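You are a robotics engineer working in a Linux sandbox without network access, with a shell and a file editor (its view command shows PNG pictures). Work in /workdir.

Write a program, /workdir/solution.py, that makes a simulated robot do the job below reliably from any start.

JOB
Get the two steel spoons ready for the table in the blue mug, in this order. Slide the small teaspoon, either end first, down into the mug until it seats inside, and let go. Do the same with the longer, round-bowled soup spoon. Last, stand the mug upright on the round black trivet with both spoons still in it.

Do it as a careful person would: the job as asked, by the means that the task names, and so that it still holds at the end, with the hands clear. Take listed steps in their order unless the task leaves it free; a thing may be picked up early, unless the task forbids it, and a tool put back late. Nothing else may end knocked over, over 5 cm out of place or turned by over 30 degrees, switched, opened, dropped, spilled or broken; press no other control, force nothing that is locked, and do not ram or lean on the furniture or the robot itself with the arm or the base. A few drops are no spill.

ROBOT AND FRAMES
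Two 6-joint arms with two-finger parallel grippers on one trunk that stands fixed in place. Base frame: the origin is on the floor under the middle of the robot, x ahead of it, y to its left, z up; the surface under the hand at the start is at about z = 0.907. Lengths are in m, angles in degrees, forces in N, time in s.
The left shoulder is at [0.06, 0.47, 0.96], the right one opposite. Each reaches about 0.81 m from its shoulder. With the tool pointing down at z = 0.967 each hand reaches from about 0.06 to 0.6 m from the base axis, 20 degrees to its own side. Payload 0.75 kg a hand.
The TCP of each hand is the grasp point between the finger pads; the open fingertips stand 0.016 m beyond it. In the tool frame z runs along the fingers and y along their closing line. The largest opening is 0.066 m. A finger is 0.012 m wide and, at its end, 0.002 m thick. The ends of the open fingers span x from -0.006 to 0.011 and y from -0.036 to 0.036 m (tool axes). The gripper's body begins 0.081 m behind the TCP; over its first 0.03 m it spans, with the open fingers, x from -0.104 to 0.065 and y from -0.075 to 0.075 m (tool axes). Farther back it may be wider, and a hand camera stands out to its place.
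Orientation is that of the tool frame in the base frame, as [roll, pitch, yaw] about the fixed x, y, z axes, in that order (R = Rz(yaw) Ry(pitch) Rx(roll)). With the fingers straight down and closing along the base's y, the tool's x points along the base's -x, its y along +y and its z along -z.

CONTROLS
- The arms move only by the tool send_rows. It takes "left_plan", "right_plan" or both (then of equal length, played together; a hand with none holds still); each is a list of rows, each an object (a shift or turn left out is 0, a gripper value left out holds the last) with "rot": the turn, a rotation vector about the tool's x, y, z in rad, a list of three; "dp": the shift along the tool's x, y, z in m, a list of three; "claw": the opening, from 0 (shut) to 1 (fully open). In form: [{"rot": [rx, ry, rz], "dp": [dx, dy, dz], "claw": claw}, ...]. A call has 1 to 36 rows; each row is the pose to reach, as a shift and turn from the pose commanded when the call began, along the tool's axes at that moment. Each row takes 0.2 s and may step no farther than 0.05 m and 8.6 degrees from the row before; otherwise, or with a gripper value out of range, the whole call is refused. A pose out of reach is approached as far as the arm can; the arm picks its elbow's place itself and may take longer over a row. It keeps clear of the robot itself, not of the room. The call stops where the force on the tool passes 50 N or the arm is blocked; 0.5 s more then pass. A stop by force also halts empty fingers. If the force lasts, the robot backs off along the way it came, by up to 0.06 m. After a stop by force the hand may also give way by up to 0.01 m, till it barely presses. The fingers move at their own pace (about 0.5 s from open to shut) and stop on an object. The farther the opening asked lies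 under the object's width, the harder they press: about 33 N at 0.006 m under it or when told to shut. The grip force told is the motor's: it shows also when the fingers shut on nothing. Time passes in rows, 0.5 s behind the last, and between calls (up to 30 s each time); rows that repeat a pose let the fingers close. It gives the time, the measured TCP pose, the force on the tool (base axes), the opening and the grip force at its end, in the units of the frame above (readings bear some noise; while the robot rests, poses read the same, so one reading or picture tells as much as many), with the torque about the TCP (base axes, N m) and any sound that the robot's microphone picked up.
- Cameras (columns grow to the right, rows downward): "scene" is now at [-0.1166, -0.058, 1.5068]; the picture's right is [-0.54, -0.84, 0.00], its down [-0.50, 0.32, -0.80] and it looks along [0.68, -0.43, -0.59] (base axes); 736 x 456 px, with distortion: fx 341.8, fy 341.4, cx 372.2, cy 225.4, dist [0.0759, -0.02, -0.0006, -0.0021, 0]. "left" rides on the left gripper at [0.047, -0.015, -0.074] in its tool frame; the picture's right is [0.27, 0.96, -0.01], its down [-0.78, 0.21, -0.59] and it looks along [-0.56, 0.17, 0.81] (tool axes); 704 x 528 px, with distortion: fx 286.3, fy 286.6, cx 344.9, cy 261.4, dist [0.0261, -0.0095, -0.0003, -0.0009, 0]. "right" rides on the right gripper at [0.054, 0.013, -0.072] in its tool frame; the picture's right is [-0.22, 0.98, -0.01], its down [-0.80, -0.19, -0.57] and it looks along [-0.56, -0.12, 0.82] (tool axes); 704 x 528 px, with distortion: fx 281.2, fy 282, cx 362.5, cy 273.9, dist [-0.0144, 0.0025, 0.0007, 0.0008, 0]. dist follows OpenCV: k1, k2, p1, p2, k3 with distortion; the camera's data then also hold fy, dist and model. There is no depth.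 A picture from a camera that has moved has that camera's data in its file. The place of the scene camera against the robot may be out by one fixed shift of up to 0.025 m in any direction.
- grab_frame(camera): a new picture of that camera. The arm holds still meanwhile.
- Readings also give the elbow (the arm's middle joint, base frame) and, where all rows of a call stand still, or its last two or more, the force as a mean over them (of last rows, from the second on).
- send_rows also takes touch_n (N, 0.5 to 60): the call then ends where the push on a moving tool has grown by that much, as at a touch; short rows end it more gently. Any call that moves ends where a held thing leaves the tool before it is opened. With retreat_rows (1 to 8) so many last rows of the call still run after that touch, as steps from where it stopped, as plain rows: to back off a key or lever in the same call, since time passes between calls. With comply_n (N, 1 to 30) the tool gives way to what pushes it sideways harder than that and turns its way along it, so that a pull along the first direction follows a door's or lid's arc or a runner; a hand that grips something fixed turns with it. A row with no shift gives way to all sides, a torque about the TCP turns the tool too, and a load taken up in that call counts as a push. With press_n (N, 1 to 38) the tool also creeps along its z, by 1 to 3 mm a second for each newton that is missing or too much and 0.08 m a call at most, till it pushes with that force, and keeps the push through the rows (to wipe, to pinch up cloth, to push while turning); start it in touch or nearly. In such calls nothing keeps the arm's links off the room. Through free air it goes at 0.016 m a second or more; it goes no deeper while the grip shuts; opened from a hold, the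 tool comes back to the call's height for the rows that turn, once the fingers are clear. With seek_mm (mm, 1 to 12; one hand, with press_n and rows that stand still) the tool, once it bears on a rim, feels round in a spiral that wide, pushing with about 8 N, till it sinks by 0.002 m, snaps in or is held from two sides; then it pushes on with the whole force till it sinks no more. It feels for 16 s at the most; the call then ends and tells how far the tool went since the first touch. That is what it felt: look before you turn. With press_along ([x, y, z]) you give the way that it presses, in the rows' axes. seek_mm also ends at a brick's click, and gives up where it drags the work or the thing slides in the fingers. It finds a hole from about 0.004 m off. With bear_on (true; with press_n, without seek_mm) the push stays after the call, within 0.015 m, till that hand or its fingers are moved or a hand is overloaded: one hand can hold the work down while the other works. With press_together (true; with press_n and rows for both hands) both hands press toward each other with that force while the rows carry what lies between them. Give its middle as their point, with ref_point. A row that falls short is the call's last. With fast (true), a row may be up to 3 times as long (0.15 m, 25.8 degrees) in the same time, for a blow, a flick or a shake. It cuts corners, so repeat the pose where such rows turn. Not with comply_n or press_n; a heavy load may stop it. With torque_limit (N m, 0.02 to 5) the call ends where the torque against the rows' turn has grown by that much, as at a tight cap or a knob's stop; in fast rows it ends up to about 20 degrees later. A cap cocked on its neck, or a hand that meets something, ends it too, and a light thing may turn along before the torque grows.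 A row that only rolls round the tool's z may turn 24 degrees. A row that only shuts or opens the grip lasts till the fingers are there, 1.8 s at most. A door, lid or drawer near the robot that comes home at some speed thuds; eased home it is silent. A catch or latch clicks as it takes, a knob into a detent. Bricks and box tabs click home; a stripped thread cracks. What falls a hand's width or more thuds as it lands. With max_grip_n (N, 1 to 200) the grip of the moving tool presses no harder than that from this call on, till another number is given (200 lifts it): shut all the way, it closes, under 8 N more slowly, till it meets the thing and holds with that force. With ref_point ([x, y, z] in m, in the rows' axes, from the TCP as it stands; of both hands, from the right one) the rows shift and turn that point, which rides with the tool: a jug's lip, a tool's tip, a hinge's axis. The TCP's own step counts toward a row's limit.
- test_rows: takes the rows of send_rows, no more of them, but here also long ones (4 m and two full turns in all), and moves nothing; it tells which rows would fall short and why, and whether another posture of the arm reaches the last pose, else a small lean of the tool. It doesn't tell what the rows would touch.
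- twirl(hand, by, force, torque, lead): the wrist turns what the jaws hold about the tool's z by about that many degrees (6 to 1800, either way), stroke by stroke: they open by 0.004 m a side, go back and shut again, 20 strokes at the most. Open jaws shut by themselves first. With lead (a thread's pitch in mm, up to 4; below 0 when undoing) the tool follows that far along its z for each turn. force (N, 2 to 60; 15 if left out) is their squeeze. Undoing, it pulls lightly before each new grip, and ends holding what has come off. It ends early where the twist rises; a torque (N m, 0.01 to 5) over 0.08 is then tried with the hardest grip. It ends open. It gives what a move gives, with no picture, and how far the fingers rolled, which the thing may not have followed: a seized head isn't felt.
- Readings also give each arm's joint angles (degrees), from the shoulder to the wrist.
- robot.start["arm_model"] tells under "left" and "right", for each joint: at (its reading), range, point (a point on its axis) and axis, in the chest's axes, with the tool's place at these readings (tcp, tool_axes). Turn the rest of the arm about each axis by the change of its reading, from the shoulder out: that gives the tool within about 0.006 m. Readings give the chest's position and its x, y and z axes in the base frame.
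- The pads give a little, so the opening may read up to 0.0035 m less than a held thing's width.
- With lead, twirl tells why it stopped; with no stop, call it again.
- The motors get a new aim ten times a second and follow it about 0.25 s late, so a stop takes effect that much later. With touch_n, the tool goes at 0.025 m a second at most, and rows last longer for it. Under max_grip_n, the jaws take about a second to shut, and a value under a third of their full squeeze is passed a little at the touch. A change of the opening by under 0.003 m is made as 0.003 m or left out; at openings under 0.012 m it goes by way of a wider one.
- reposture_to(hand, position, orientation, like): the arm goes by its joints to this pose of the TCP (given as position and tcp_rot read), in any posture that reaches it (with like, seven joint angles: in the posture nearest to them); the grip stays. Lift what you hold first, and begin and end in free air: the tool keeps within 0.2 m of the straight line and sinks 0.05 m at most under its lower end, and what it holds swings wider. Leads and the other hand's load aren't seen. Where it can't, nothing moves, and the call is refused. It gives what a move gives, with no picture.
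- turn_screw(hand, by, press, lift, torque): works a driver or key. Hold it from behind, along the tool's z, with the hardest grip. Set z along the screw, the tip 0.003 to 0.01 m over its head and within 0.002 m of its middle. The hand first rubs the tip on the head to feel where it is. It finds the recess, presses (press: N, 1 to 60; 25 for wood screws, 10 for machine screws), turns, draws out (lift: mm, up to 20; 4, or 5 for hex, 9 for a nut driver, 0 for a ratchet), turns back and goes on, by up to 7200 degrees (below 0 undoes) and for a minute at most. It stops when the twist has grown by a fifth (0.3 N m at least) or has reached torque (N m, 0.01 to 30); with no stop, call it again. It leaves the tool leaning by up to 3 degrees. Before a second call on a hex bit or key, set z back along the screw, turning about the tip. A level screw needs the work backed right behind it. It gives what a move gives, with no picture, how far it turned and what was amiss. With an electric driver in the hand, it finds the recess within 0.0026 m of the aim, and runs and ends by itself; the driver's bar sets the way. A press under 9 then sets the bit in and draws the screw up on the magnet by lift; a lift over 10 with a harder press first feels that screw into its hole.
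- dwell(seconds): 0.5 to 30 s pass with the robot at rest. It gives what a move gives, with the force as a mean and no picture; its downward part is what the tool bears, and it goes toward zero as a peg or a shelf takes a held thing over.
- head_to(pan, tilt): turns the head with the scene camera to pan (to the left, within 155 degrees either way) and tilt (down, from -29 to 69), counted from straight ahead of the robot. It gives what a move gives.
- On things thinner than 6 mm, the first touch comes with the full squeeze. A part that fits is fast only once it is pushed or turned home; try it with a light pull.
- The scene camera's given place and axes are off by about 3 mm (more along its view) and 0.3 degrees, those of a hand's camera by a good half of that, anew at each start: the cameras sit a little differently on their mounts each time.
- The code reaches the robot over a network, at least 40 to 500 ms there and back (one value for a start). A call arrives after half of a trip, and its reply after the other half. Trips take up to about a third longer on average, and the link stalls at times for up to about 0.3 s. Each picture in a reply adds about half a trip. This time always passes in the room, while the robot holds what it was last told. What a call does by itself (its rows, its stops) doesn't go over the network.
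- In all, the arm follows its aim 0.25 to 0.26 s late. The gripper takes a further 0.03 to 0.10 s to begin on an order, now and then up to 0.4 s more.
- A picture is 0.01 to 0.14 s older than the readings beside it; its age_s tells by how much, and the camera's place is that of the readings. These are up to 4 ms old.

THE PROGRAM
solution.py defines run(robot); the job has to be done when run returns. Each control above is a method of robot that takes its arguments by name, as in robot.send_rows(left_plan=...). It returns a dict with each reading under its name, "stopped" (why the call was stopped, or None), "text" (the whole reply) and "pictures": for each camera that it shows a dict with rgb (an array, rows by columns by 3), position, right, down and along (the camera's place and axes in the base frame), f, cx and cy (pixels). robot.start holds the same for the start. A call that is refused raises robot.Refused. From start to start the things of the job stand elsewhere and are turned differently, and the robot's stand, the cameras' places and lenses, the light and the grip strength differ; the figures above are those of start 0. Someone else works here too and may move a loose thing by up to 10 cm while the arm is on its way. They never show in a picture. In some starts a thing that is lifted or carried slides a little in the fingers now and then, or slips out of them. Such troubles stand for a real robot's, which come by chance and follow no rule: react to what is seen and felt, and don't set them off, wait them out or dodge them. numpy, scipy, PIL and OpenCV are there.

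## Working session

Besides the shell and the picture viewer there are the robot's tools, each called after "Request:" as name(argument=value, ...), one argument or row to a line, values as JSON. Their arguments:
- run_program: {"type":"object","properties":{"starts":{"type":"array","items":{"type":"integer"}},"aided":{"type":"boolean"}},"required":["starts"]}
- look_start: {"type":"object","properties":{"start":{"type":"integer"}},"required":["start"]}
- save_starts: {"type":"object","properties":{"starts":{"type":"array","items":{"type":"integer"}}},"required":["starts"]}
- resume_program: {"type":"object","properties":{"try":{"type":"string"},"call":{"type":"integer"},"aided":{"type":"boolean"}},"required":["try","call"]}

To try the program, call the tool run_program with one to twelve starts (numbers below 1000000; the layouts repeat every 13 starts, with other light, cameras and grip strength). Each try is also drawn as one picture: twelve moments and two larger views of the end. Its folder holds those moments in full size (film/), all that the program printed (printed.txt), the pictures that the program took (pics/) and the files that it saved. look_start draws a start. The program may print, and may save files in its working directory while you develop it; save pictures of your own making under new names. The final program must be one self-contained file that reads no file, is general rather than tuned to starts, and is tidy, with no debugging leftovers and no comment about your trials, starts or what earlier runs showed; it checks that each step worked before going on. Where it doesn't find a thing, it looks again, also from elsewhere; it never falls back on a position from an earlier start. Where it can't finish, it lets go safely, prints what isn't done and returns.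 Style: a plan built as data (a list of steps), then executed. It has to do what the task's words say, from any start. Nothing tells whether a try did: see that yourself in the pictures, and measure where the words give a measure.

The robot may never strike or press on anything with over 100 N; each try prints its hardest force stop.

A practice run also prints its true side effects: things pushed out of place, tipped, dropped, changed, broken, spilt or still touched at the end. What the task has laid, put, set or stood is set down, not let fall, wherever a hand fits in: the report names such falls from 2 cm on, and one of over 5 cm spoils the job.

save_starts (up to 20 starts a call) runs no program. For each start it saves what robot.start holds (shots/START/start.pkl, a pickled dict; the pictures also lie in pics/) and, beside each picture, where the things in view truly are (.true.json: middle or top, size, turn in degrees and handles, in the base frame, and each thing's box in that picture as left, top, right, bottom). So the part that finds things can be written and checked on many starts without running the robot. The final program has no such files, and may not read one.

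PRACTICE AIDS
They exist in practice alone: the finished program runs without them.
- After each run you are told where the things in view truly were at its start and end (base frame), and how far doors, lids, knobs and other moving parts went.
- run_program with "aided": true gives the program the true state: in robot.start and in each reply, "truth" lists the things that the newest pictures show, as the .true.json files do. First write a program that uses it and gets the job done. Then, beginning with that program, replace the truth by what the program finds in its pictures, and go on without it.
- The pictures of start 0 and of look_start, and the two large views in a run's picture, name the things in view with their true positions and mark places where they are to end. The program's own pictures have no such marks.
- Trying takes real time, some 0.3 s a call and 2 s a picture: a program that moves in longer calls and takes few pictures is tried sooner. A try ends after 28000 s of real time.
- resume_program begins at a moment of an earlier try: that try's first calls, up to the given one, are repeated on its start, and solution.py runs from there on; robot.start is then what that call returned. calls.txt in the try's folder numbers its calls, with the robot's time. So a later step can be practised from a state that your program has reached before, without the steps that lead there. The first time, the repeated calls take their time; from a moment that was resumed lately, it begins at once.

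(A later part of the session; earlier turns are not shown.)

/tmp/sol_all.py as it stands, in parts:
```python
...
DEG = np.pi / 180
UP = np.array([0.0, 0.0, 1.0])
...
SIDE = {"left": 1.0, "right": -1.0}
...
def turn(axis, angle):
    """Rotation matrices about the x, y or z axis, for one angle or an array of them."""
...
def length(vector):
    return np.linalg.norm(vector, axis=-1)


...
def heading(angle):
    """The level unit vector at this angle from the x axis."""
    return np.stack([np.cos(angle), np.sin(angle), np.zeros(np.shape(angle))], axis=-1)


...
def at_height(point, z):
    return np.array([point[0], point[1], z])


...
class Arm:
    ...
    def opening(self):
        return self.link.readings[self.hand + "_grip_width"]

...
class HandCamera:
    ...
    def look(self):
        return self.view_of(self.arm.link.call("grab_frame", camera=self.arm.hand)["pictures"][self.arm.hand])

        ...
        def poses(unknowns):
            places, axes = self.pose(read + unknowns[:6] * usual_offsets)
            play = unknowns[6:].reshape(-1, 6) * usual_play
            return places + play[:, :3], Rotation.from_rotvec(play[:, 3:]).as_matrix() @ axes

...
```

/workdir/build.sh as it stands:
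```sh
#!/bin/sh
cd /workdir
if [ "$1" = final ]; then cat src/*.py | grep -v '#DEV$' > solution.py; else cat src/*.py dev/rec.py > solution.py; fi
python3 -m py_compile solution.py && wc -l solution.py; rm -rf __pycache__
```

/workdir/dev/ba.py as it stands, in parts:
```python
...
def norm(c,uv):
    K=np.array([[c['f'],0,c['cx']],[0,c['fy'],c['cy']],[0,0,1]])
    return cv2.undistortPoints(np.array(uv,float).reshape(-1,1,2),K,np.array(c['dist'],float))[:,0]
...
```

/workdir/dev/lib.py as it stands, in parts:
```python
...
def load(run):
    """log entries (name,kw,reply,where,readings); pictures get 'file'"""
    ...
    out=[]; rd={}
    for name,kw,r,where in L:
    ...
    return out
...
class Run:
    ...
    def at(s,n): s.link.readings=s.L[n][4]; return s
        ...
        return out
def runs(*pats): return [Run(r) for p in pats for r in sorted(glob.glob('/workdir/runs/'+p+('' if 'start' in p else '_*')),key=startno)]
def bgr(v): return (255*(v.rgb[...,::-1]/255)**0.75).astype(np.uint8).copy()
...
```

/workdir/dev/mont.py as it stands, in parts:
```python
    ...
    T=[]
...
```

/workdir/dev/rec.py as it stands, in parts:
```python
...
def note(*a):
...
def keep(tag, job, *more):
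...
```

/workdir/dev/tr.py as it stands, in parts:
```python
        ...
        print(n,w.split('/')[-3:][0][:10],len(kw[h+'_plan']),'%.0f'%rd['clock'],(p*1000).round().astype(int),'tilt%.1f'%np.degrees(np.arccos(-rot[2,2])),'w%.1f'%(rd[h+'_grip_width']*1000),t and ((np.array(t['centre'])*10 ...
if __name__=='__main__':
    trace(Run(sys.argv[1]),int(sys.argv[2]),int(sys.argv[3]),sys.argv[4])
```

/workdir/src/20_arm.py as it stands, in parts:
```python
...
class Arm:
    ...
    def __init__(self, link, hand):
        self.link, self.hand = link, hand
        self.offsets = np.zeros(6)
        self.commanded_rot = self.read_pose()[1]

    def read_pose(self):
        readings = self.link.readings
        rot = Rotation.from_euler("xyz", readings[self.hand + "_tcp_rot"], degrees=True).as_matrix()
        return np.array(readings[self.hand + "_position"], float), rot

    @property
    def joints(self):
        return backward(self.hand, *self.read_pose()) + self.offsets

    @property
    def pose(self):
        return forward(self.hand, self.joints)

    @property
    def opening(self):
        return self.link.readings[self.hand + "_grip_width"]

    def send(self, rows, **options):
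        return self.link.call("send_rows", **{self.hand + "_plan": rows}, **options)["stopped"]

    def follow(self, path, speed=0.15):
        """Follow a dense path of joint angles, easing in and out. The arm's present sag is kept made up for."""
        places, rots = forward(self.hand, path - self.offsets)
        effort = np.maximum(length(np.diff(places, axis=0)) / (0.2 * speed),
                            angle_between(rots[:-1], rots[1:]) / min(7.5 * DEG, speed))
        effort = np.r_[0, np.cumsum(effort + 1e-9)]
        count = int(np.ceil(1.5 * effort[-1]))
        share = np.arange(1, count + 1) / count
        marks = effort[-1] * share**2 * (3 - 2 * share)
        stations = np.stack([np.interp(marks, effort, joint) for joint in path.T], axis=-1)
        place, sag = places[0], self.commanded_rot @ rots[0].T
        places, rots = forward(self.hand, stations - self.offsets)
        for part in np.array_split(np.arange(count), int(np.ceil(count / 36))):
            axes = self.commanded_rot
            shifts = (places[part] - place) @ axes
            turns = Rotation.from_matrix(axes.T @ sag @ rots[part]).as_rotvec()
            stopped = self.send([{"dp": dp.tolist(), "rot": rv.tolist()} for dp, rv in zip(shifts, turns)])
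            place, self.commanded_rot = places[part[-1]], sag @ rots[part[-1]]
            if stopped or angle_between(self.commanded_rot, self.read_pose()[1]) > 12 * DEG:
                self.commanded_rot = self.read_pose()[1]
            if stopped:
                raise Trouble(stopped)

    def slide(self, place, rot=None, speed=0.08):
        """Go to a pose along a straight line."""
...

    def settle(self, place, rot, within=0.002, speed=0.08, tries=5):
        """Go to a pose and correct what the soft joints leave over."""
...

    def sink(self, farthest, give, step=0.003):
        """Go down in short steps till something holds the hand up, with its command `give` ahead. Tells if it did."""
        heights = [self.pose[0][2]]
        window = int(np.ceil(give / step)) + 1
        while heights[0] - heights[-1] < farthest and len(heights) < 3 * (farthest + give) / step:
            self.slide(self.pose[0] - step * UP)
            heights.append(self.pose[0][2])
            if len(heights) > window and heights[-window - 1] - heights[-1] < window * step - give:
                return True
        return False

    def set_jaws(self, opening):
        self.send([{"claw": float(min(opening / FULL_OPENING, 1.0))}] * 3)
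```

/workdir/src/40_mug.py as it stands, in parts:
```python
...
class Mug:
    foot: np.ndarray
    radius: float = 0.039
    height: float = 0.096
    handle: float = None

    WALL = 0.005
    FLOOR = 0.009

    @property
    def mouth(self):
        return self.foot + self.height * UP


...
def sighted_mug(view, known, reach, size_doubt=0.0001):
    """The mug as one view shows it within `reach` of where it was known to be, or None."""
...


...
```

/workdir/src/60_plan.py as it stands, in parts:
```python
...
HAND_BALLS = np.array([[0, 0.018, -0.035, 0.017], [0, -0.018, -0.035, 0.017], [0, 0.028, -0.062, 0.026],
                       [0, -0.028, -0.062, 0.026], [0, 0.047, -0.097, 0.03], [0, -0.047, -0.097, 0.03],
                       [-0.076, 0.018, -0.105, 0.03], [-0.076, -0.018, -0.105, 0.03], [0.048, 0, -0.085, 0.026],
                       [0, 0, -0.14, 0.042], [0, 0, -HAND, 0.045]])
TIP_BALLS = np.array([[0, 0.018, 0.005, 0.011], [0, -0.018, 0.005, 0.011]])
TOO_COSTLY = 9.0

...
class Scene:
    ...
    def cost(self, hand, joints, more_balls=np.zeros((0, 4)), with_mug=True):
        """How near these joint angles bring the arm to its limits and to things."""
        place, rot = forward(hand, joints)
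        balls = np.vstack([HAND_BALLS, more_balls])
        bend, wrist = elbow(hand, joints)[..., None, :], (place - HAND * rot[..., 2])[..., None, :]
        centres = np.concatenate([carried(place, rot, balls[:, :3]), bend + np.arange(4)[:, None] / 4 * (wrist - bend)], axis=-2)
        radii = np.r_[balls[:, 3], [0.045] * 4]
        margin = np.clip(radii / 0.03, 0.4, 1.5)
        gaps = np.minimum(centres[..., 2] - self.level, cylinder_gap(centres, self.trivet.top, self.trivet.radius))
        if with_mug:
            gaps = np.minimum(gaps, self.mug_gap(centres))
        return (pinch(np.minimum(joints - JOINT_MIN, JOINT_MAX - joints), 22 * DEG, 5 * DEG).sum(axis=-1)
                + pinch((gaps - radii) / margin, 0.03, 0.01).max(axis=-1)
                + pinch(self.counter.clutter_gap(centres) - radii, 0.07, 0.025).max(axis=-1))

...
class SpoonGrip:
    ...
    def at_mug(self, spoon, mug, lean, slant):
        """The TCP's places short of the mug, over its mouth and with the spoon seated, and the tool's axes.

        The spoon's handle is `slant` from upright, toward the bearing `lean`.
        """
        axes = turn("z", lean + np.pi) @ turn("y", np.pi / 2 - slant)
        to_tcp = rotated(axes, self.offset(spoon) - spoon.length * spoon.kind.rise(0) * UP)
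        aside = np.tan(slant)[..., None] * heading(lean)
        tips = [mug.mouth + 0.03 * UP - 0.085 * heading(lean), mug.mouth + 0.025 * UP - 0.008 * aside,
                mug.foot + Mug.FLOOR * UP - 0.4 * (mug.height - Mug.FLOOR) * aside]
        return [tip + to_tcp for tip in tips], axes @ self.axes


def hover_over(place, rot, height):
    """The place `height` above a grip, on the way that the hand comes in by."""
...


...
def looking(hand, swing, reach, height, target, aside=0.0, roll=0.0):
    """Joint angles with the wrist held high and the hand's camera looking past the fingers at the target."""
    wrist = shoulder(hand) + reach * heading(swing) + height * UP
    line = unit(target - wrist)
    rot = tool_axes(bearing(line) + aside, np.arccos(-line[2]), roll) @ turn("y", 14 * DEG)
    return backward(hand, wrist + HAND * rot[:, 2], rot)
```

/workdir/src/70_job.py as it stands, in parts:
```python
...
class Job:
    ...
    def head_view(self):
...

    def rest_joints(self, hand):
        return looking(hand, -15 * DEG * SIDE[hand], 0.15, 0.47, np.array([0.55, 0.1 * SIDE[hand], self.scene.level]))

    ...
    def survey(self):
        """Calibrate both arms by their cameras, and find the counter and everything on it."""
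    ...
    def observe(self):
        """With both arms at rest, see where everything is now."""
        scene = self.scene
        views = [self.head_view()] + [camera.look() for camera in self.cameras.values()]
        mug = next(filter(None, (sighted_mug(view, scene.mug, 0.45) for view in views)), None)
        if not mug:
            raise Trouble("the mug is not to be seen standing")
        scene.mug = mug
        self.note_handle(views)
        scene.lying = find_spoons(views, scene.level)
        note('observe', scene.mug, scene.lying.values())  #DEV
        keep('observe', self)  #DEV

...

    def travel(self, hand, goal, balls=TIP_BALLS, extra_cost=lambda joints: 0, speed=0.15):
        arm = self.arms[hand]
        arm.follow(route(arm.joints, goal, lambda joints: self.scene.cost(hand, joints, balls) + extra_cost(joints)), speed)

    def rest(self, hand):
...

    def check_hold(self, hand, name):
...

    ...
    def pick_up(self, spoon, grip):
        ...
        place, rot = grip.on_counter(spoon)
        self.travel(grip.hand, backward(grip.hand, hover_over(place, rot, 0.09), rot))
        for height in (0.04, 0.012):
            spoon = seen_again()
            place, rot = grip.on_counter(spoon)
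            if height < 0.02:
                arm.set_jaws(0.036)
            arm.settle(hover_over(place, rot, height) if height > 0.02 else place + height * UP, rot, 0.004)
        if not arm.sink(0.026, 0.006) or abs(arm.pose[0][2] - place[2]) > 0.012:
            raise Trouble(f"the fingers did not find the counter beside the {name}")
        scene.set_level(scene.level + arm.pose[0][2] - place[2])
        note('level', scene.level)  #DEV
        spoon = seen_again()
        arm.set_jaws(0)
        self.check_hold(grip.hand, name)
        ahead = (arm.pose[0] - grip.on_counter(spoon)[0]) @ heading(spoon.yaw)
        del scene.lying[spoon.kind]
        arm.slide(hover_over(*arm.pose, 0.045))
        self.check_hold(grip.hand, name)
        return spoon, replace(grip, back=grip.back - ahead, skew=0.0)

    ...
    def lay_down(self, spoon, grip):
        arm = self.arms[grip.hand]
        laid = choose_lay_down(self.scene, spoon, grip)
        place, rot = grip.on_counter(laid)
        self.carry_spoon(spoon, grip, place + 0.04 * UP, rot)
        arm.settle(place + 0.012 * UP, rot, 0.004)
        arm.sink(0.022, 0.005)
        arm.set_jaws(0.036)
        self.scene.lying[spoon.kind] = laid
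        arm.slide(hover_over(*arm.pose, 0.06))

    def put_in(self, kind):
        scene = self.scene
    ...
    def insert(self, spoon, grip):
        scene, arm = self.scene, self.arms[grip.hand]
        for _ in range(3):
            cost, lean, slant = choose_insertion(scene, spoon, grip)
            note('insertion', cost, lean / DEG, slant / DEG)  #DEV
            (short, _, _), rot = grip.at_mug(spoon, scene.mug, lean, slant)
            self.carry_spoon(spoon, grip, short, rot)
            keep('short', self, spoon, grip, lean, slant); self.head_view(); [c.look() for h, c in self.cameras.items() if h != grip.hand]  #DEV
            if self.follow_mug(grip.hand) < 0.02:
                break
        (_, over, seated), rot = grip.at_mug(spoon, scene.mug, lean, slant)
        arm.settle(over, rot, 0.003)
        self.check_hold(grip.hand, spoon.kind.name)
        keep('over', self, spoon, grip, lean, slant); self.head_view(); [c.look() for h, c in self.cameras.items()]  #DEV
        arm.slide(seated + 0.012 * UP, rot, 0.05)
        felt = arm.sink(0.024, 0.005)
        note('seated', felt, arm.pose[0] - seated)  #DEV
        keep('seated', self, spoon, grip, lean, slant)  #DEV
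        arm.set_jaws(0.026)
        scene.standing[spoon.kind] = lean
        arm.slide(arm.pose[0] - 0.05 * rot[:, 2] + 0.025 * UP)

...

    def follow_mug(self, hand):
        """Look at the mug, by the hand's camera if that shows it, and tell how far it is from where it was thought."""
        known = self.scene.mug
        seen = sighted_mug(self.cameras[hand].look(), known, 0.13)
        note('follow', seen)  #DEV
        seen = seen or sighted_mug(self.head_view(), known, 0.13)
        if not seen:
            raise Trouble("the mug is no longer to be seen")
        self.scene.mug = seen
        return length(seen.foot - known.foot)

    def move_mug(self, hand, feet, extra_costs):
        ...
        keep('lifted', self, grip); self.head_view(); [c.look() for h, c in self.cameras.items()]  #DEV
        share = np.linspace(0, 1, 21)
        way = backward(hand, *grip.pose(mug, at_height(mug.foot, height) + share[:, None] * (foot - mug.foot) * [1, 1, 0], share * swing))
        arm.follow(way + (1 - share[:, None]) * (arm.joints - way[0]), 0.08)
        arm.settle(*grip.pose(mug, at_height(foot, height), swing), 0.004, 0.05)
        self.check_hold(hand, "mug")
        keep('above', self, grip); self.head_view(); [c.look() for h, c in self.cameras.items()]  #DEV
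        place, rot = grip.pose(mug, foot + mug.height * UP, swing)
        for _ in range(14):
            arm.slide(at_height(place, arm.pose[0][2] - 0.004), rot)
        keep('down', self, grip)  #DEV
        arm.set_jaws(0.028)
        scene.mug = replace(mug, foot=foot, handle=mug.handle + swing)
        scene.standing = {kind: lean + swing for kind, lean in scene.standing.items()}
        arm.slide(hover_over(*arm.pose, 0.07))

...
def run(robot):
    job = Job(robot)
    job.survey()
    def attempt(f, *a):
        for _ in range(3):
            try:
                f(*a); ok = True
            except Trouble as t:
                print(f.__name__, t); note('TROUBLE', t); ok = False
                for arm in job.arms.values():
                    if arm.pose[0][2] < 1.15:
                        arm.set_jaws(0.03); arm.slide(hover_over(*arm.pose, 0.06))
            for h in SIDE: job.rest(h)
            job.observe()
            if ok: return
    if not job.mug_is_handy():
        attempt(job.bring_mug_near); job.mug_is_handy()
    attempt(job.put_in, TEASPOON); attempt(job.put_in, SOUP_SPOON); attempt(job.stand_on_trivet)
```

View /workdir/dev/m.png

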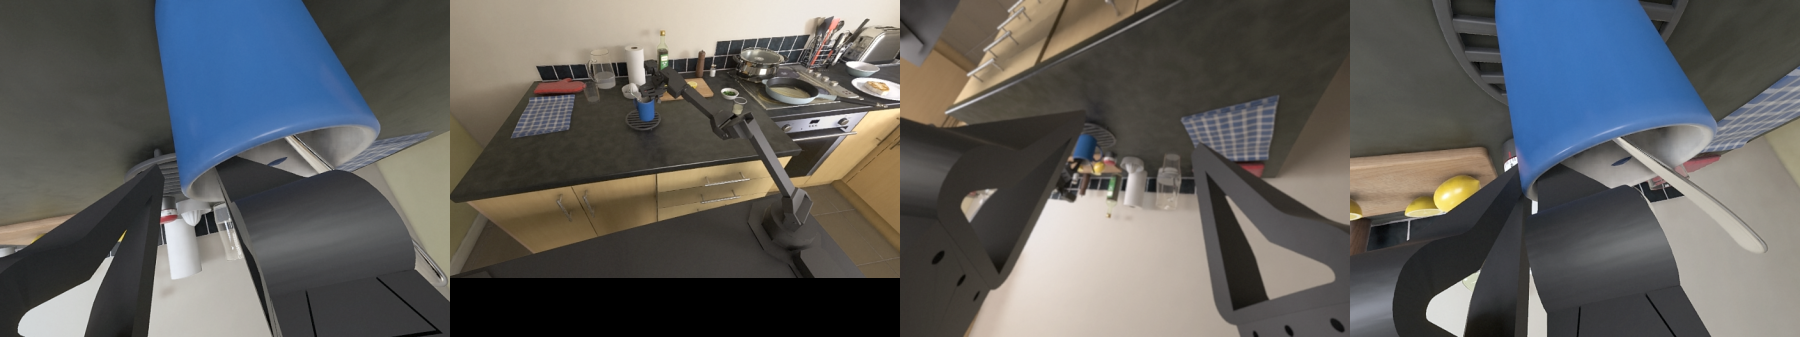

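```bash
cd /workdir && cat > dev/ed.py <<'E'
def edit(name,*pairs):
    p='/workdir/src/'+name; s=open(p).read()
    for a,b in zip(pairs[::2],pairs[1::2]):
        if isinstance(a,tuple):
            assert s.count(a[0])==1,(s.count(a[0]),a[0]); i=s.index(a[0]); j=s.index(a[1],i+1) if a[1] else len(s); s=s[:i]+b+s[j:]
        else:
            assert s.count(a)==1,(s.count(a),a); s=s.replace(a,b)
    open(p,'w').write(s)
E
cd dev && python3 - <<'E'
from ed import edit
edit('20_arm.py',
"        self.commanded_rot = self.read_pose()[1]\n\n    def read_pose","        self.commanded_rot = self.read_pose()[1]\n        self.commanded_rise = 0.0\n\n    def read_pose",
"    def send(self",'''    @property
    def lead(self):
        """How far the command lies above the hand, but for a constant. It grows with the load."""
        return self.commanded_rise - self.read_pose()[0][2]

    def send(self''',
"            place, self.commanded_rot = places[part[-1]]","            self.commanded_rise += places[part[-1], 2] - place[2]\n            place, self.commanded_rot = places[part[-1]]",
("    def sink(","    def set_jaws"),'''    def sink(self, farthest, step=0.003):
        """Go down in short steps till something holds the hand up, then ease off. Tells whether anything did."""
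        heights = [self.pose[0][2]]
        while heights[0] - heights[-1] < farthest:
            self.slide(self.pose[0] - step * UP)
            heights.append(self.pose[0][2])
            if len(heights) > 3 and heights[-4] - heights[-1] < 0.6 * step:
                self.slide(self.pose[0] + 2 * step * UP)
                return True
        return False

''')
edit('60_plan.py',
("TIP_BALLS =","TOO_COSTLY ="),"OPEN_JAW_BALLS = np.array([[0, 0.03, 0.005, 0.012], [0, -0.03, 0.005, 0.012], [0, 0.05, -0.055, 0.026], [0, -0.05, -0.055, 0.026]])\n",
"        margin = np.clip(radii / 0.03, 0.4, 1.5)\n","        margin = np.r_[HAND_BALLS[:, 3] / 0.03, np.full(len(more_balls) + 4, 2.0)]\n",
'turn("y", 14 * DEG)','turn("y", 12 * DEG)',
"mug.mouth + 0.03 * UP - 0.085 * heading(lean), mug.mouth + 0.025 * UP - 0.008 * aside","mug.mouth + 0.05 * UP - 0.008 * aside, mug.mouth + 0.018 * UP - 0.008 * aside",
"places short of the mug, over its mouth and with the spoon seated","places high over the mug, just over its mouth and with the spoon seated")
edit('40_mug.py',"WALL = 0.005","WALL = 0.006","FLOOR = 0.009","FLOOR = 0.007")
edit('70_job.py',
"        return looking(hand, -15 * DEG * SIDE[hand], 0.15, 0.47, np.array([0.55, 0.1 * SIDE[hand], self.scene.level]))",
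'''        """Out of the way, with the camera on the mug."""
        target = self.scene.mug.mouth if self.scene.mug else np.array([0.5, 0.0, self.scene.level])
        return looking(hand, -15 * DEG * SIDE[hand], 0.15, 0.47, target)''',
"balls=TIP_BALLS","balls=OPEN_JAW_BALLS",
"        mug = next(filter(None, (sighted_mug(view, scene.mug, 0.45) for view in views)), None)\n",
"        self.sightings = {camera: sighted_mug(view, scene.mug, 0.45) for camera, view in zip(['scene', *SIDE], views)}\n        mug = next(filter(None, self.sightings.values()), None)\n",
"        keep('observe', self)  #DEV","        keep('observe', self, self.sightings)  #DEV",
"        arm.slide(hover_over(*arm.pose, 0.045))\n","        arm.settle(hover_over(*arm.pose, 0.05), rot, 0.01)\n",
"        arm.sink(0.022, 0.005)","        arm.sink(0.022)","arm.sink(0.026, 0.006)","arm.sink(0.026)","arm.sink(0.024, 0.005)","arm.sink(0.024)",
"        arm.slide(hover_over(*arm.pose, 0.06))\n\n","        arm.settle(hover_over(place, rot, 0.07), rot, 0.01)\n\n",
"            if self.follow_mug(grip.hand) < 0.02:\n","            if self.watch_mug(grip.hand) < 0.02:\n",
"; self.head_view(); [c.look() for h, c in self.cameras.items() if h != grip.hand]  #DEV","  #DEV",
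"        arm.slide(arm.pose[0] - 0.05 * rot[:, 2] + 0.025 * UP)","        arm.settle(arm.pose[0] - 0.06 * rot[:, 2] + 0.035 * UP, rot, 0.01)",
"    def follow_mug(",'''    def watch_mug(self, busy_hand):
        """Follow the mug by the cameras that have stood still since it was observed, and tell how far it has gone."""
        idle_hand, = set(SIDE) - {busy_hand}
        shifts = []
        for camera, view in (("scene", self.head_view()), (idle_hand, self.cameras[idle_hand].look())):
            before = self.sightings[camera]
            seen = before and sighted_mug(view, before, 0.13)
            if seen:
                shifts.append(seen.foot - before.foot)
        note('watch', shifts)  #DEV
        shift = min(shifts, key=length, default=np.zeros(3))
        if length(shift) > 0.004:
            self.scene.mug = replace(self.scene.mug, foot=self.scene.mug.foot + shift)
            self.sightings = {camera: seen and replace(seen, foot=seen.foot + shift) for camera, seen in self.sightings.items()}
        return length(shift)

    def follow_mug(''',
"        arm.set_jaws(0)\n        self.check_hold(hand, \"mug\")\n","        unloaded = arm.lead\n        arm.set_jaws(0)\n        self.check_hold(hand, \"mug\")\n",
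("        for _ in range(14):","        keep('down'"),'''        heights = []
        while len(heights) < 4 or heights[-4] - heights[-1] > 0.004 or (arm.lead > unloaded + 0.004 and len(heights) < 20):
            arm.slide(at_height((place + arm.pose[0]) / 2, arm.pose[0][2] - 0.004), rot)
            heights.append(arm.pose[0][2])
        note('down', np.array(heights) - place[2], arm.lead - unloaded)  #DEV
''',
"        arm.slide(hover_over(*arm.pose, 0.07))","        arm.settle(hover_over(place, rot, 0.03), rot, 0.006)\n        arm.settle(hover_over(place, rot, 0.1), rot, 0.01)",
"    job.survey()\n","    job.survey()\n    for h in SIDE: job.rest(h)\n    job.observe()\n",
"                    if arm.pose[0][2] < 1.15:\n                        arm.set_jaws(0.03); arm.slide(hover_over(*arm.pose, 0.06))","                    if 0.002 < arm.opening < 0.015: return\n                    if arm.pose[0][2] < 1.1:\n                        arm.settle(hover_over(*arm.pose, 0.07), arm.pose[1], 0.01)")
E
cd ..; ./build.sh
```

```text
1439 solution.py
```

Request:
run_program(
  starts=[0,1,2,3,4,5,6,7,8,9,11,12],
  aided=true,
)

```text
start 0: the program ran to its end; ended at 347 s after 194 calls; force stops 1, the hardest at 54 N; side effects: none; picture: runs/012_start0/film.png
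truly, at the start (base frame, m): teaspoon middle [0.541, -0.224, 0.913], turned 103.0 degrees; mug middle [0.378, -0.178, 0.952], turned 133.0 degrees; soup spoon middle [0.324, -0.43, 0.916], turned 81.0 degrees; trivet middle [0.574, -0.476, 0.915], turned -106.0 degrees; box grater middle [0.506, -0.735, 1.025], turned -56.0 degrees
truly, at the end (base frame, m): teaspoon middle [0.57, -0.464, 0.986], turned -110.0 degrees; mug middle [0.559, -0.46, 0.97], turned 130.0 degrees; soup spoon middle [0.321, -0.429, 0.916], turned 79.0 degrees; trivet middle [0.574, -0.476, 0.915], turned -105.0 degrees; box grater middle [0.506, -0.735, 1.025], turned -56.0 degrees
truly, parts that move: dial turns from 0 (shut) to 355 (open) degrees: 0 at the start, 0 to 0 on the way, 0 at the end; top drawer unit drawer slides from 0 (shut) to 512 (open) mm: 0 at the start, 0 to 0 on the way, 0 at the end; second drawer unit drawer slides from 0 (shut) to 512 (open) mm: 0 at the start, 0 to 0 on the way, 0 at the end

start 1: the program ran to its end; ended at 372 s after 252 calls; force stops 0; side effects: none; picture: runs/012_start1/film.png
truly, at the start (base frame, m): teaspoon middle [0.444, 0.388, 0.919], turned 97.0 degrees; mug middle [0.535, 0.14, 0.961], turned -1.0 degrees; soup spoon middle [0.371, -0.03, 0.921], turned 178.0 degrees; trivet middle [0.577, -0.192, 0.921], turned -26.0 degrees; juice glass middle [0.645, -0.452, 0.95], turned -78.0 degrees; lid middle [0.701, 0.204, 1.006], turned 58.0 degrees
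truly, at the end (base frame, m): teaspoon middle [0.58, -0.199, 0.998], turned 154.0 degrees; mug middle [0.587, -0.206, 0.98], turned -13.0 degrees; soup spoon middle [0.581, -0.183, 1.012], turned -122.0 degrees; trivet middle [0.577, -0.192, 0.921], turned -26.0 degrees
truly, parts that move: dial turns from 0 (shut) to 355 (open) degrees: 0 at the start, 0 to 0 on the way, 0 at the end; top drawer unit drawer slides from 0 (shut) to 476 (open) mm: 0 at the start, 0 to 0 on the way, 0 at the end; second drawer unit drawer slides from 0 (shut) to 476 (open) mm: 0 at the start, 0 to 0 on the way, 0 at the end

start 2: the program ran to its end; ended at 581 s after 343 calls; force stops 0; side effects: trivet was pushed out of place; picture: runs/012_start2/film.png
truly, at the start (base frame, m): teaspoon middle [0.456, 0.247, 0.918], turned -26.0 degrees; mug middle [0.543, 0.098, 0.96], turned 107.0 degrees; soup spoon middle [0.401, -0.292, 0.92], turned 122.0 degrees; trivet middle [0.584, -0.141, 0.92], turned -87.0 degrees; lid middle [0.639, 0.249, 1.005], turned -32.0 degrees
truly, at the end (base frame, m): teaspoon middle [0.593, -0.141, 0.978], turned 161.0 degrees; mug middle [0.579, -0.129, 0.96], turned 92.0 degrees; soup spoon middle [0.581, -0.124, 0.992], turned -97.0 degrees; trivet middle [0.675, -0.236, 0.92], turned -89.0 degrees
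truly, parts that move: dial turns from 0 (shut) to 355 (open) degrees: 0 at the start, 0 to 0 on the way, 0 at the end; top drawer unit drawer slides from 0 (shut) to 488 (open) mm: 0 at the start, 0 to 0 on the way, 0 at the end; left crockery cupboard door turns from 0 (shut) to 108 (open) degrees: 0 at the start, 0 to 0 on the way, 0 at the end; second drawer unit drawer slides from 0 (shut) to 488 (open) mm: 0 at the start, 0 to 0 on the way, 0 at the end
put_in stopped in row 3 (left hand): the held thing left the tool; the commanded pose is now the measured one
put_in stopped in row 3 (left hand): the held thing left the tool; the commanded pose is now the measured one
put_in stopped in row 5 (right hand): the held thing left the tool; the commanded pose is now the measured one

start 3: the program ran to its end; ended at 409 s after 268 calls; force stops 0; side effects: none; picture: runs/012_start3/film.png
truly, at the start (base frame, m): teaspoon middle [0.5, 0.267, 0.909], turned 180.0 degrees; mug middle [0.493, 0.09, 0.953], turned 50.0 degrees; soup spoon middle [0.542, -0.234, 0.911], turned -13.0 degrees; trivet middle [0.645, -0.079, 0.912], turned -83.0 degrees; pepper mill middle [0.619, -0.419, 0.992], turned 43.0 degrees; beer bottle cap middle [0.686, 0.133, 1.178], turned -101.0 degrees; juice glass middle [0.689, -0.508, 0.947], turned -134.0 degrees
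truly, at the end (base frame, m): teaspoon middle [0.621, -0.089, 0.988], turned 82.0 degrees; mug middle [0.643, -0.071, 0.972], turned 56.0 degrees; soup spoon middle [0.656, -0.078, 1.005], turned -140.0 degrees; trivet middle [0.645, -0.079, 0.912], turned -83.0 degrees
truly, parts that move: dial turns from 0 (shut) to 355 (open) degrees: 0 at the start, 0 to 0 on the way, 0 at the end; top drawer unit drawer slides from 0 (shut) to 492 (open) mm: 0 at the start, 0 to 0 on the way, 0 at the end; second drawer unit drawer slides from 0 (shut) to 492 (open) mm: 0 at the start, 0 to 0 on the way, 0 at the end
bring_mug_near the mug is no longer where it was

start 4: the program ran to its end; ended at 343 s after 234 calls; force stops 0; side effects: none; picture: runs/012_start4/film.png
truly, at the start (base frame, m): teaspoon middle [0.438, 0.152, 0.914], turned -85.0 degrees; mug middle [0.342, -0.096, 0.956], turned -177.0 degrees; soup spoon middle [0.334, -0.38, 0.916], turned 99.0 degrees; trivet middle [0.545, -0.342, 0.917], turned 1.0 degrees; squash bottle cap middle [0.341, -0.625, 1.131], turned -123.0 degrees; squash bottle middle [0.341, -0.625, 1.021], turned -123.0 degrees
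truly, at the end (base frame, m): teaspoon middle [0.555, -0.33, 0.989], turned 158.0 degrees; mug middle [0.53, -0.337, 0.975], turned -177.0 degrees; soup spoon middle [0.551, -0.319, 1.002], turned -106.0 degrees; trivet middle [0.544, -0.342, 0.917], turned 1.0 degrees; squash bottle cap middle [0.341, -0.625, 1.131], turned -123.0 degrees; squash bottle middle [0.341, -0.625, 1.021], turned -123.0 degrees
truly, parts that move: right crockery cupboard door turns from 0 (shut) to 108 (open) degrees: 0 at the start, 0 to 0 on the way, 0 at the end; left crockery cupboard door turns from 0 (shut) to 108 (open) degrees: 0 at the start, 0 to 0 on the way, 0 at the end; dial turns from 0 (shut) to 355 (open) degrees: 0 at the start, 0 to 0 on the way, 0 at the end; top drawer unit drawer slides from 0 (shut) to 506 (open) mm: 0 at the start, 0 to 0 on the way, 0 at the end; second drawer unit drawer slides from 0 (shut) to 506 (open) mm: 0 at the start, 0 to 0 on the way, 0 at the end

start 5: the program ran to its end; ended at 327 s after 213 calls; force stops 0; side effects: none; picture: runs/012_start5/film.png
truly, at the start (base frame, m): teaspoon middle [0.658, 0.042, 0.917], turned 80.0 degrees; mug middle [0.478, -0.062, 0.956], turned 179.0 degrees; soup spoon middle [0.391, -0.286, 0.919], turned 145.0 degrees; trivet middle [0.644, -0.231, 0.918], turned 67.0 degrees; box grater middle [0.534, -0.544, 1.027], turned 32.0 degrees
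truly, at the end (base frame, m): teaspoon middle [0.644, 0.052, 0.917], turned 91.0 degrees; mug middle [0.618, -0.232, 0.974], turned 173.0 degrees; soup spoon middle [0.645, -0.209, 1.008], turned -108.0 degrees; trivet middle [0.644, -0.231, 0.918], turned 67.0 degrees; box grater middle [0.534, -0.544, 1.027], turned 32.0 degrees
truly, parts that move: dial turns from 0 (shut) to 355 (open) degrees: 0 at the start, 0 to 0 on the way, 0 at the end; top drawer unit drawer slides from 0 (shut) to 504 (open) mm: 0 at the start, 0 to 0 on the way, 0 at the end; second drawer unit drawer slides from 0 (shut) to 504 (open) mm: 0 at the start, 0 to 0 on the way, 0 at the end
put_in the teaspoon is no longer where it was
put_in the teaspoon is no longer where it was
put_in the teaspoon is no longer where it was

start 6: the program ran to its end; ended at 314 s after 212 calls; force stops 0; side effects: none; picture: runs/012_start6/film.png
truly, at the start (base frame, m): teaspoon middle [0.558, 0.144, 0.91], turned -142.0 degrees; mug middle [0.383, 0.115, 0.948], turned 88.0 degrees; soup spoon middle [0.492, -0.194, 0.912], turned 82.0 degrees; trivet middle [0.646, -0.083, 0.912], turned 0.0 degrees
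truly, at the end (base frame, m): teaspoon middle [0.643, -0.07, 0.986], turned -125.0 degrees; mug middle [0.639, -0.07, 0.965], turned 95.0 degrees; soup spoon middle [0.631, -0.065, 0.996], turned -72.0 degrees; trivet middle [0.65, -0.085, 0.912], turned -1.0 degrees; lid middle [0.6, 0.346, 0.998], turned 93.0 degrees
truly, parts that move: dial turns from 0 (shut) to 355 (open) degrees: 0 at the start, 0 to 0 on the way, 0 at the end; top drawer unit drawer slides from 0 (shut) to 486 (open) mm: 0 at the start, 0 to 0 on the way, 0 at the end; second drawer unit drawer slides from 0 (shut) to 486 (open) mm: 0 at the start, 0 to 0 on the way, 0 at the end
put_in the teaspoon is no longer where it was

start 7: the program ran to its end; ended at 317 s after 217 calls; force stops 0; side effects: none; picture: runs/012_start7/film.png
truly, at the start (base frame, m): teaspoon middle [0.466, 0.247, 0.924], turned 145.0 degrees; mug middle [0.437, -0.056, 0.969], turned 40.0 degrees; soup spoon middle [0.43, -0.272, 0.926], turned 91.0 degrees; trivet middle [0.649, -0.102, 0.927], turned 85.0 degrees; juice glass middle [0.602, -0.593, 0.956], turned -60.0 degrees; top drawer unit drawer middle [0.538, -0.417, 0.786], slid to 0.0 (shut 0.0, open 0.492)
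truly, at the end (base frame, m): teaspoon middle [0.652, -0.101, 1.004], turned 158.0 degrees; mug middle [0.652, -0.095, 0.988], turned 47.0 degrees; soup spoon middle [0.656, -0.117, 1.02], turned 178.0 degrees; trivet middle [0.649, -0.102, 0.927], turned 85.0 degrees
truly, parts that move: top drawer unit drawer slides from 0 (shut) to 492 (open) mm: 0 at the start, 0 to 0 on the way, 0 at the end; dial turns from 0 (shut) to 355 (open) degrees: 0 at the start, 0 to 0 on the way, 0 at the end; right crockery cupboard door turns from 0 (shut) to 108 (open) degrees: 0 at the start, 0 to 0 on the way, 0 at the end; second drawer unit drawer slides from 0 (shut) to 492 (open) mm: 0 at the start, 0 to 0 on the way, 0 at the end
put_in the teaspoon is no longer where it was

start 8: the program ran to its end; ended at 419 s after 291 calls; force stops 0; side effects: soup spoon on the floor; picture: runs/012_start8/film.png
truly, at the start (base frame, m): teaspoon middle [0.551, 0.129, 0.917], turned 83.0 degrees; mug middle [0.406, 0.001, 0.959], turned -112.0 degrees; soup spoon middle [0.346, -0.188, 0.919], turned 73.0 degrees; trivet middle [0.597, -0.179, 0.919], turned -79.0 degrees
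truly, at the end (base frame, m): teaspoon middle [0.606, -0.173, 0.992], turned -178.0 degrees; mug middle [0.6, -0.188, 0.977], turned -89.0 degrees; trivet middle [0.605, -0.19, 0.919], turned -80.0 degrees
truly, parts that move: dial turns from 0 (shut) to 355 (open) degrees: 0 at the start, 0 to 0 on the way, 0 at the end; right crockery cupboard door turns from 0 (shut) to 108 (open) degrees: 0 at the start, 0 to 0 on the way, 0 at the end; top drawer unit drawer slides from 0 (shut) to 504 (open) mm: 0 at the start, 0 to 0 on the way, -0 at the end; second drawer unit drawer slides from 0 (shut) to 504 (open) mm: 0 at the start, 0 to 0 on the way, 0 at the end
put_in stopped in row 15 (left hand): the held thing left the tool; the commanded pose is now the measured one
put_in the soup spoon is not to be seen
put_in the soup spoon is not in the fingers
put_in the soup spoon is not to be seen

start 9: the program did not end by itself; ended at 99 s after 60 calls; force stops 0; side effects: none; picture: runs/012_start9/film.png
truly, at the start (base frame, m): teaspoon middle [0.372, 0.072, 0.91], turned -4.0 degrees; mug middle [0.547, 0.081, 0.948], turned 161.0 degrees; soup spoon middle [0.341, -0.113, 0.912], turned 156.0 degrees; trivet middle [0.559, -0.159, 0.911], turned -12.0 degrees; lid middle [0.7, 0.222, 1.13], turned 55.0 degrees
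truly, at the end (base frame, m): teaspoon middle [0.372, 0.072, 0.91], turned -4.0 degrees; mug middle [0.547, 0.081, 0.948], turned 161.0 degrees; soup spoon middle [0.341, -0.113, 0.912], turned 156.0 degrees; trivet middle [0.559, -0.159, 0.911], turned -12.0 degrees

start 11: the program ran to its end; ended at 354 s after 249 calls; force stops 0; side effects: none; picture: runs/012_start11/film.png
truly, at the start (base frame, m): teaspoon middle [0.353, 0.086, 0.926], turned 154.0 degrees; mug middle [0.574, 0.022, 0.969], turned 129.0 degrees; soup spoon middle [0.489, -0.365, 0.929], turned -31.0 degrees; trivet middle [0.598, -0.194, 0.928], turned 0.0 degrees
truly, at the end (base frame, m): teaspoon middle [0.62, -0.196, 1.016], turned 158.0 degrees; mug middle [0.582, -0.18, 0.988], turned 129.0 degrees; soup spoon middle [0.619, -0.191, 1.022], turned -169.0 degrees; trivet middle [0.598, -0.194, 0.928], turned 0.0 degrees
truly, parts that move: dial turns from 0 (shut) to 355 (open) degrees: 0 at the start, 0 to 0 on the way, 0 at the end; top drawer unit drawer slides from 0 (shut) to 482 (open) mm: 0 at the start, 0 to 0 on the way, 0 at the end; right crockery cupboard door turns from 0 (shut) to 108 (open) degrees: 0 at the start, 0 to 0 on the way, 0 at the end; second drawer unit drawer slides from 0 (shut) to 482 (open) mm: 0 at the start, 0 to 0 on the way, 0 at the end; third drawer unit drawer slides from 0 (shut) to 482 (open) mm: 0 at the start, 0 to 0 on the way, 0 at the end

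start 12: the program ran to its end; ended at 523 s after 279 calls; force stops 0; side effects: none; picture: runs/012_start12/film.png
truly, at the start (base frame, m): teaspoon middle [0.638, 0.215, 0.925], turned 134.0 degrees; mug middle [0.435, 0.082, 0.969], turned 112.0 degrees; soup spoon middle [0.392, -0.161, 0.927], turned -90.0 degrees; trivet middle [0.612, -0.124, 0.928], turned -19.0 degrees; bag of flour middle [0.603, -0.383, 1.013], turned 120.0 degrees; juice glass middle [0.619, -0.518, 0.963], turned -54.0 degrees
truly, at the end (base frame, m): teaspoon middle [0.612, -0.122, 1.002], turned -171.0 degrees; mug middle [0.605, -0.109, 0.988], turned 98.0 degrees; soup spoon middle [0.392, -0.161, 0.927], turned -90.0 degrees; trivet middle [0.612, -0.124, 0.928], turned -19.0 degrees; bag of flour middle [0.603, -0.383, 1.013], turned 120.0 degrees
truly, parts that move: dial turns from 0 (shut) to 355 (open) degrees: 0 at the start, 0 to 0 on the way, 0 at the end; top drawer unit drawer slides from 0 (shut) to 504 (open) mm: 0 at the start, 0 to 0 on the way, 0 at the end; second drawer unit drawer slides from 0 (shut) to 504 (open) mm: 0 at the start, 0 to 0 on the way, 0 at the end
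put_in the fingers did not find the counter beside the teaspoon
put_in the soup spoon is no longer where it was
put_in the soup spoon is no longer where it was
put_in the soup spoon is no longer where it was
```

```bash
cd /workdir; ls runs/012_start9; tail -n 3 runs/012_start9/calls.txt | cut -c1-200; cat runs/012_start9/printed.txt | tail -5; cd dev; cat > ev.py <<'E'
"""moves of things that the hand did not make, and slips in the hand"""
from lib import *
def events(R):
    last={}; out=[]
    for n,(nm,kw,r,w,rd) in enumerate(R.L):
        R.at(n); poses={h:a.pose for h,a in R.arms.items()}
        for t in r.get('truth') or []:
            c=np.array(t['centre']); held=None
            for h,(p,rot) in poses.items():
                if 0.0012<rd[h+'_grip_width']<0.016 and np.linalg.norm(c-p)<0.1 and (('mug' in w.replace('watch_mug',''))==(t['name']=='mug')): held=h
            loc=(c-poses[held][0])@poses[held][1] if held else None
            if t['name'] in last:
                c0,h0,l0,t0,n0=last[t['name']]
                if held and h0==held:
                    if np.linalg.norm(loc-l0)>0.006 and np.linalg.norm(c-c0)>0.002: out.append(f"{n} {w.split('/')[-3:][0]}: {t['name']} slid {((loc-l0)*1000).round()} ")
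                elif np.linalg.norm(c-c0)>0.009 and not (t['tilt']>40 and t0['tilt']>40 and 'mug' in w):
                    out.append(f"{n0}-{n} {'/'.join(w.split('/')[-3:-1])}: {t['name']} {'LEFT' if h0 else 'moved'} {((c-c0)*1000).round()} yaw {t0['yaw']:.0f}>{t['yaw']:.0f} tilt {t0['tilt']}>{t['tilt']}")
            last[t['name']]=(c,held,loc,t,n)
        if r.get('stopped'): out.append(f"{n} {'/'.join(w.split('/')[-3:-1])}: {r['stopped'][:70]}")
    return out
if __name__=='__main__':
    for R in runs(*sys.argv[1:]):
        print(R.name); [print('   ',e) for e in events(R)]
E
sed -i "s/,key=startno)\]$/,key=startno) if os.path.exists(r+'\/kept.pkl')]/" lib.py; python3 ev.py 012
```

```text
calls.txt
film
film.png
pics
printed.txt
solution.py
58 95.5 s dwell
59 95.7 s grab_frame
60 98.5 s grab_frame
012_start0
    88 carry_spoon: teaspoon slid [ 5. -0.  3.] 
    103-104 put_in/insert: teaspoon LEFT [  0.   2. -11.] yaw -108>-108 tilt 70>57
    127 put_in/pick_up: stopped in row 1 (right hand): the force on the tool passed its limit 
012_start1
    130 carry_spoon: teaspoon slid [-5. 18.  8.] 
    131 carry_spoon: teaspoon slid [ 10. -14.   4.] 
    184 carry_spoon: soup spoon slid [-0.  2.  6.] 
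    202-203 put_in/insert: soup spoon LEFT [ -4.  27. -31.] yaw -154>-113 tilt 76>57
012_start2
    132-133 settle/slide: teaspoon LEFT [ -3.   5. -26.] yaw -27>-26 tilt 4>0
    133 settle/slide: stopped in row 3 (left hand): the held thing left the tool; the comman
    158-159 settle/slide: teaspoon LEFT [-14.   8. -26.] yaw -25>-25 tilt 3>18
    159 settle/slide: stopped in row 3 (left hand): the held thing left the tool; the comman
    208-209 put_in/insert: teaspoon LEFT [ -8.   0. -10.] yaw -166>-168 tilt 72>57
    234 settle/slide: stopped in row 5 (right hand): the held thing left the tool; the comma
    287-288 put_in/insert: soup spoon LEFT [  6.  14. -27.] yaw -93>-95 tilt 75>56
    314-315 stand_on_trivet/move_mug: trivet moved [ 87. -92.   0.] yaw -87>-89 tilt 0>0
012_start3
    66-67 settle/slide: mug moved [50. -1.  0.] yaw 50>50 tilt 0>0
    142 carry_spoon: teaspoon slid [11. -2.  1.] 
    143 carry_spoon: teaspoon slid [-4. 10. -0.] 
    200 carry_spoon: soup spoon slid [ 5. -6.  3.] 
    222-223 put_in/insert: soup spoon LEFT [  1.   6. -18.] yaw -170>-155 tilt 78>69
    259-260 settle/slide: mug moved [-12.   4.   0.] yaw 43>56 tilt 0>0
012_start4
    142-143 put_in/insert: teaspoon LEFT [-3. -4. -9.] yaw 177>163 tilt 83>60
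    170 carry_spoon: soup spoon slid [ 2.  7. -1.] 
    177-178 insert/slide: teaspoon moved [ 4. 16.  3.] yaw 160>179 tilt 60>66
    186-187 put_in/insert: soup spoon LEFT [-10.   8. -13.] yaw -113>-107 tilt 74>60
012_start5
    114-115 settle/slide: teaspoon moved [-8.  8. -2.] yaw 82>91 tilt 47>18
    142 carry_spoon: soup spoon slid [6. 0. 3.] 
    166-167 put_in/insert: soup spoon LEFT [  6.   9. -18.] yaw -107>-107 tilt 70>53
012_start6
    67-68 settle/slide: teaspoon moved [-6. 70.  0.] yaw -142>-140 tilt 0>18
    96 carry_spoon: teaspoon slid [ 7.  2. -5.] 
    111-112 put_in/insert: teaspoon LEFT [  6.   3. -20.] yaw -135>-136 tilt 102>64
    142 carry_spoon: soup spoon slid [-3.  8.  1.] 
    150-151 insert/slide: teaspoon moved [-8.  7. -1.] yaw -136>-120 tilt 64>62
    167-168 put_in/insert: soup spoon LEFT [-16.  17. -15.] yaw -96>-81 tilt 77>54
012_start7
    64-65 pick_up/travel: teaspoon moved [  6. -84.   0.] yaw 145>142 tilt 0>18
    144-145 insert/slide: teaspoon moved [9. 7. 3.] yaw 152>147 tilt 62>67
    158-159 put_in/insert: soup spoon LEFT [-3. -1. -9.] yaw 175>170 tilt 68>66
012_start8
    102-103 put_in/lay_down: teaspoon LEFT [10. -3. -4.] yaw 71>65 tilt 89>0
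    130-131 carry_spoon/travel: teaspoon LEFT [  87. -180.  -44.] yaw 65>110 tilt 87>13
    131 carry_spoon/travel: stopped in row 15 (left hand): the held thing left the tool; the comma
    192 carry_spoon: teaspoon slid [  7. -10.  -4.] 
    193 carry_spoon: teaspoon slid [-8.  5. -4.] 
    216-217 put_in/insert: teaspoon LEFT [-11.  -4.  -7.] yaw 176>166 tilt 70>59
    242-243 settle/slide: soup spoon moved [ 0. -9. 49.] yaw 61>60 tilt 88>85
    243-244 settle/slide: soup spoon moved [ 0.  2. 21.] yaw 60>61 tilt 85>86
    244-245 rest/travel: soup spoon moved [ -68. -114.  286.] yaw 61>51 tilt 86>80
    245-246 attempt/rest: soup spoon moved [ -385.  -216. -1266.] yaw 51>8 tilt 80>13
    261-262 stand_on_trivet/move_mug: mug moved [12.  4.  1.] yaw -110>-101 tilt 0>4
    267-268 stand_on_trivet/move_mug: trivet moved [  8. -11.   0.] yaw -79>-80 tilt 0>0
012_start11
    83 bring_mug_near: mug slid [ 2. -2.  7.] 
    98-99 bring_mug_near/move_mug: mug LEFT [  3. -10. -13.] yaw 132>132 tilt 8>0
    152-153 put_in/insert: teaspoon LEFT [ 18.  -6. -13.] yaw 167>164 tilt 83>68
    201-202 put_in/insert: soup spoon LEFT [  4.   4. -21.] yaw -171>-168 tilt 69>57
012_start12
    139 carry_spoon: teaspoon slid [-4.  8.  3.] 
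    140 carry_spoon: teaspoon slid [ 7. -3.  3.] 
    167-168 settle/slide: teaspoon moved [-12.  -2.   0.] yaw -166>-169 tilt 60>60
    167-168 settle/slide: mug moved [-12.  -1.   0.] yaw 110>108 tilt 0>0
    255 stand_on_trivet: mug slid [-3.  0.  8.] 
```

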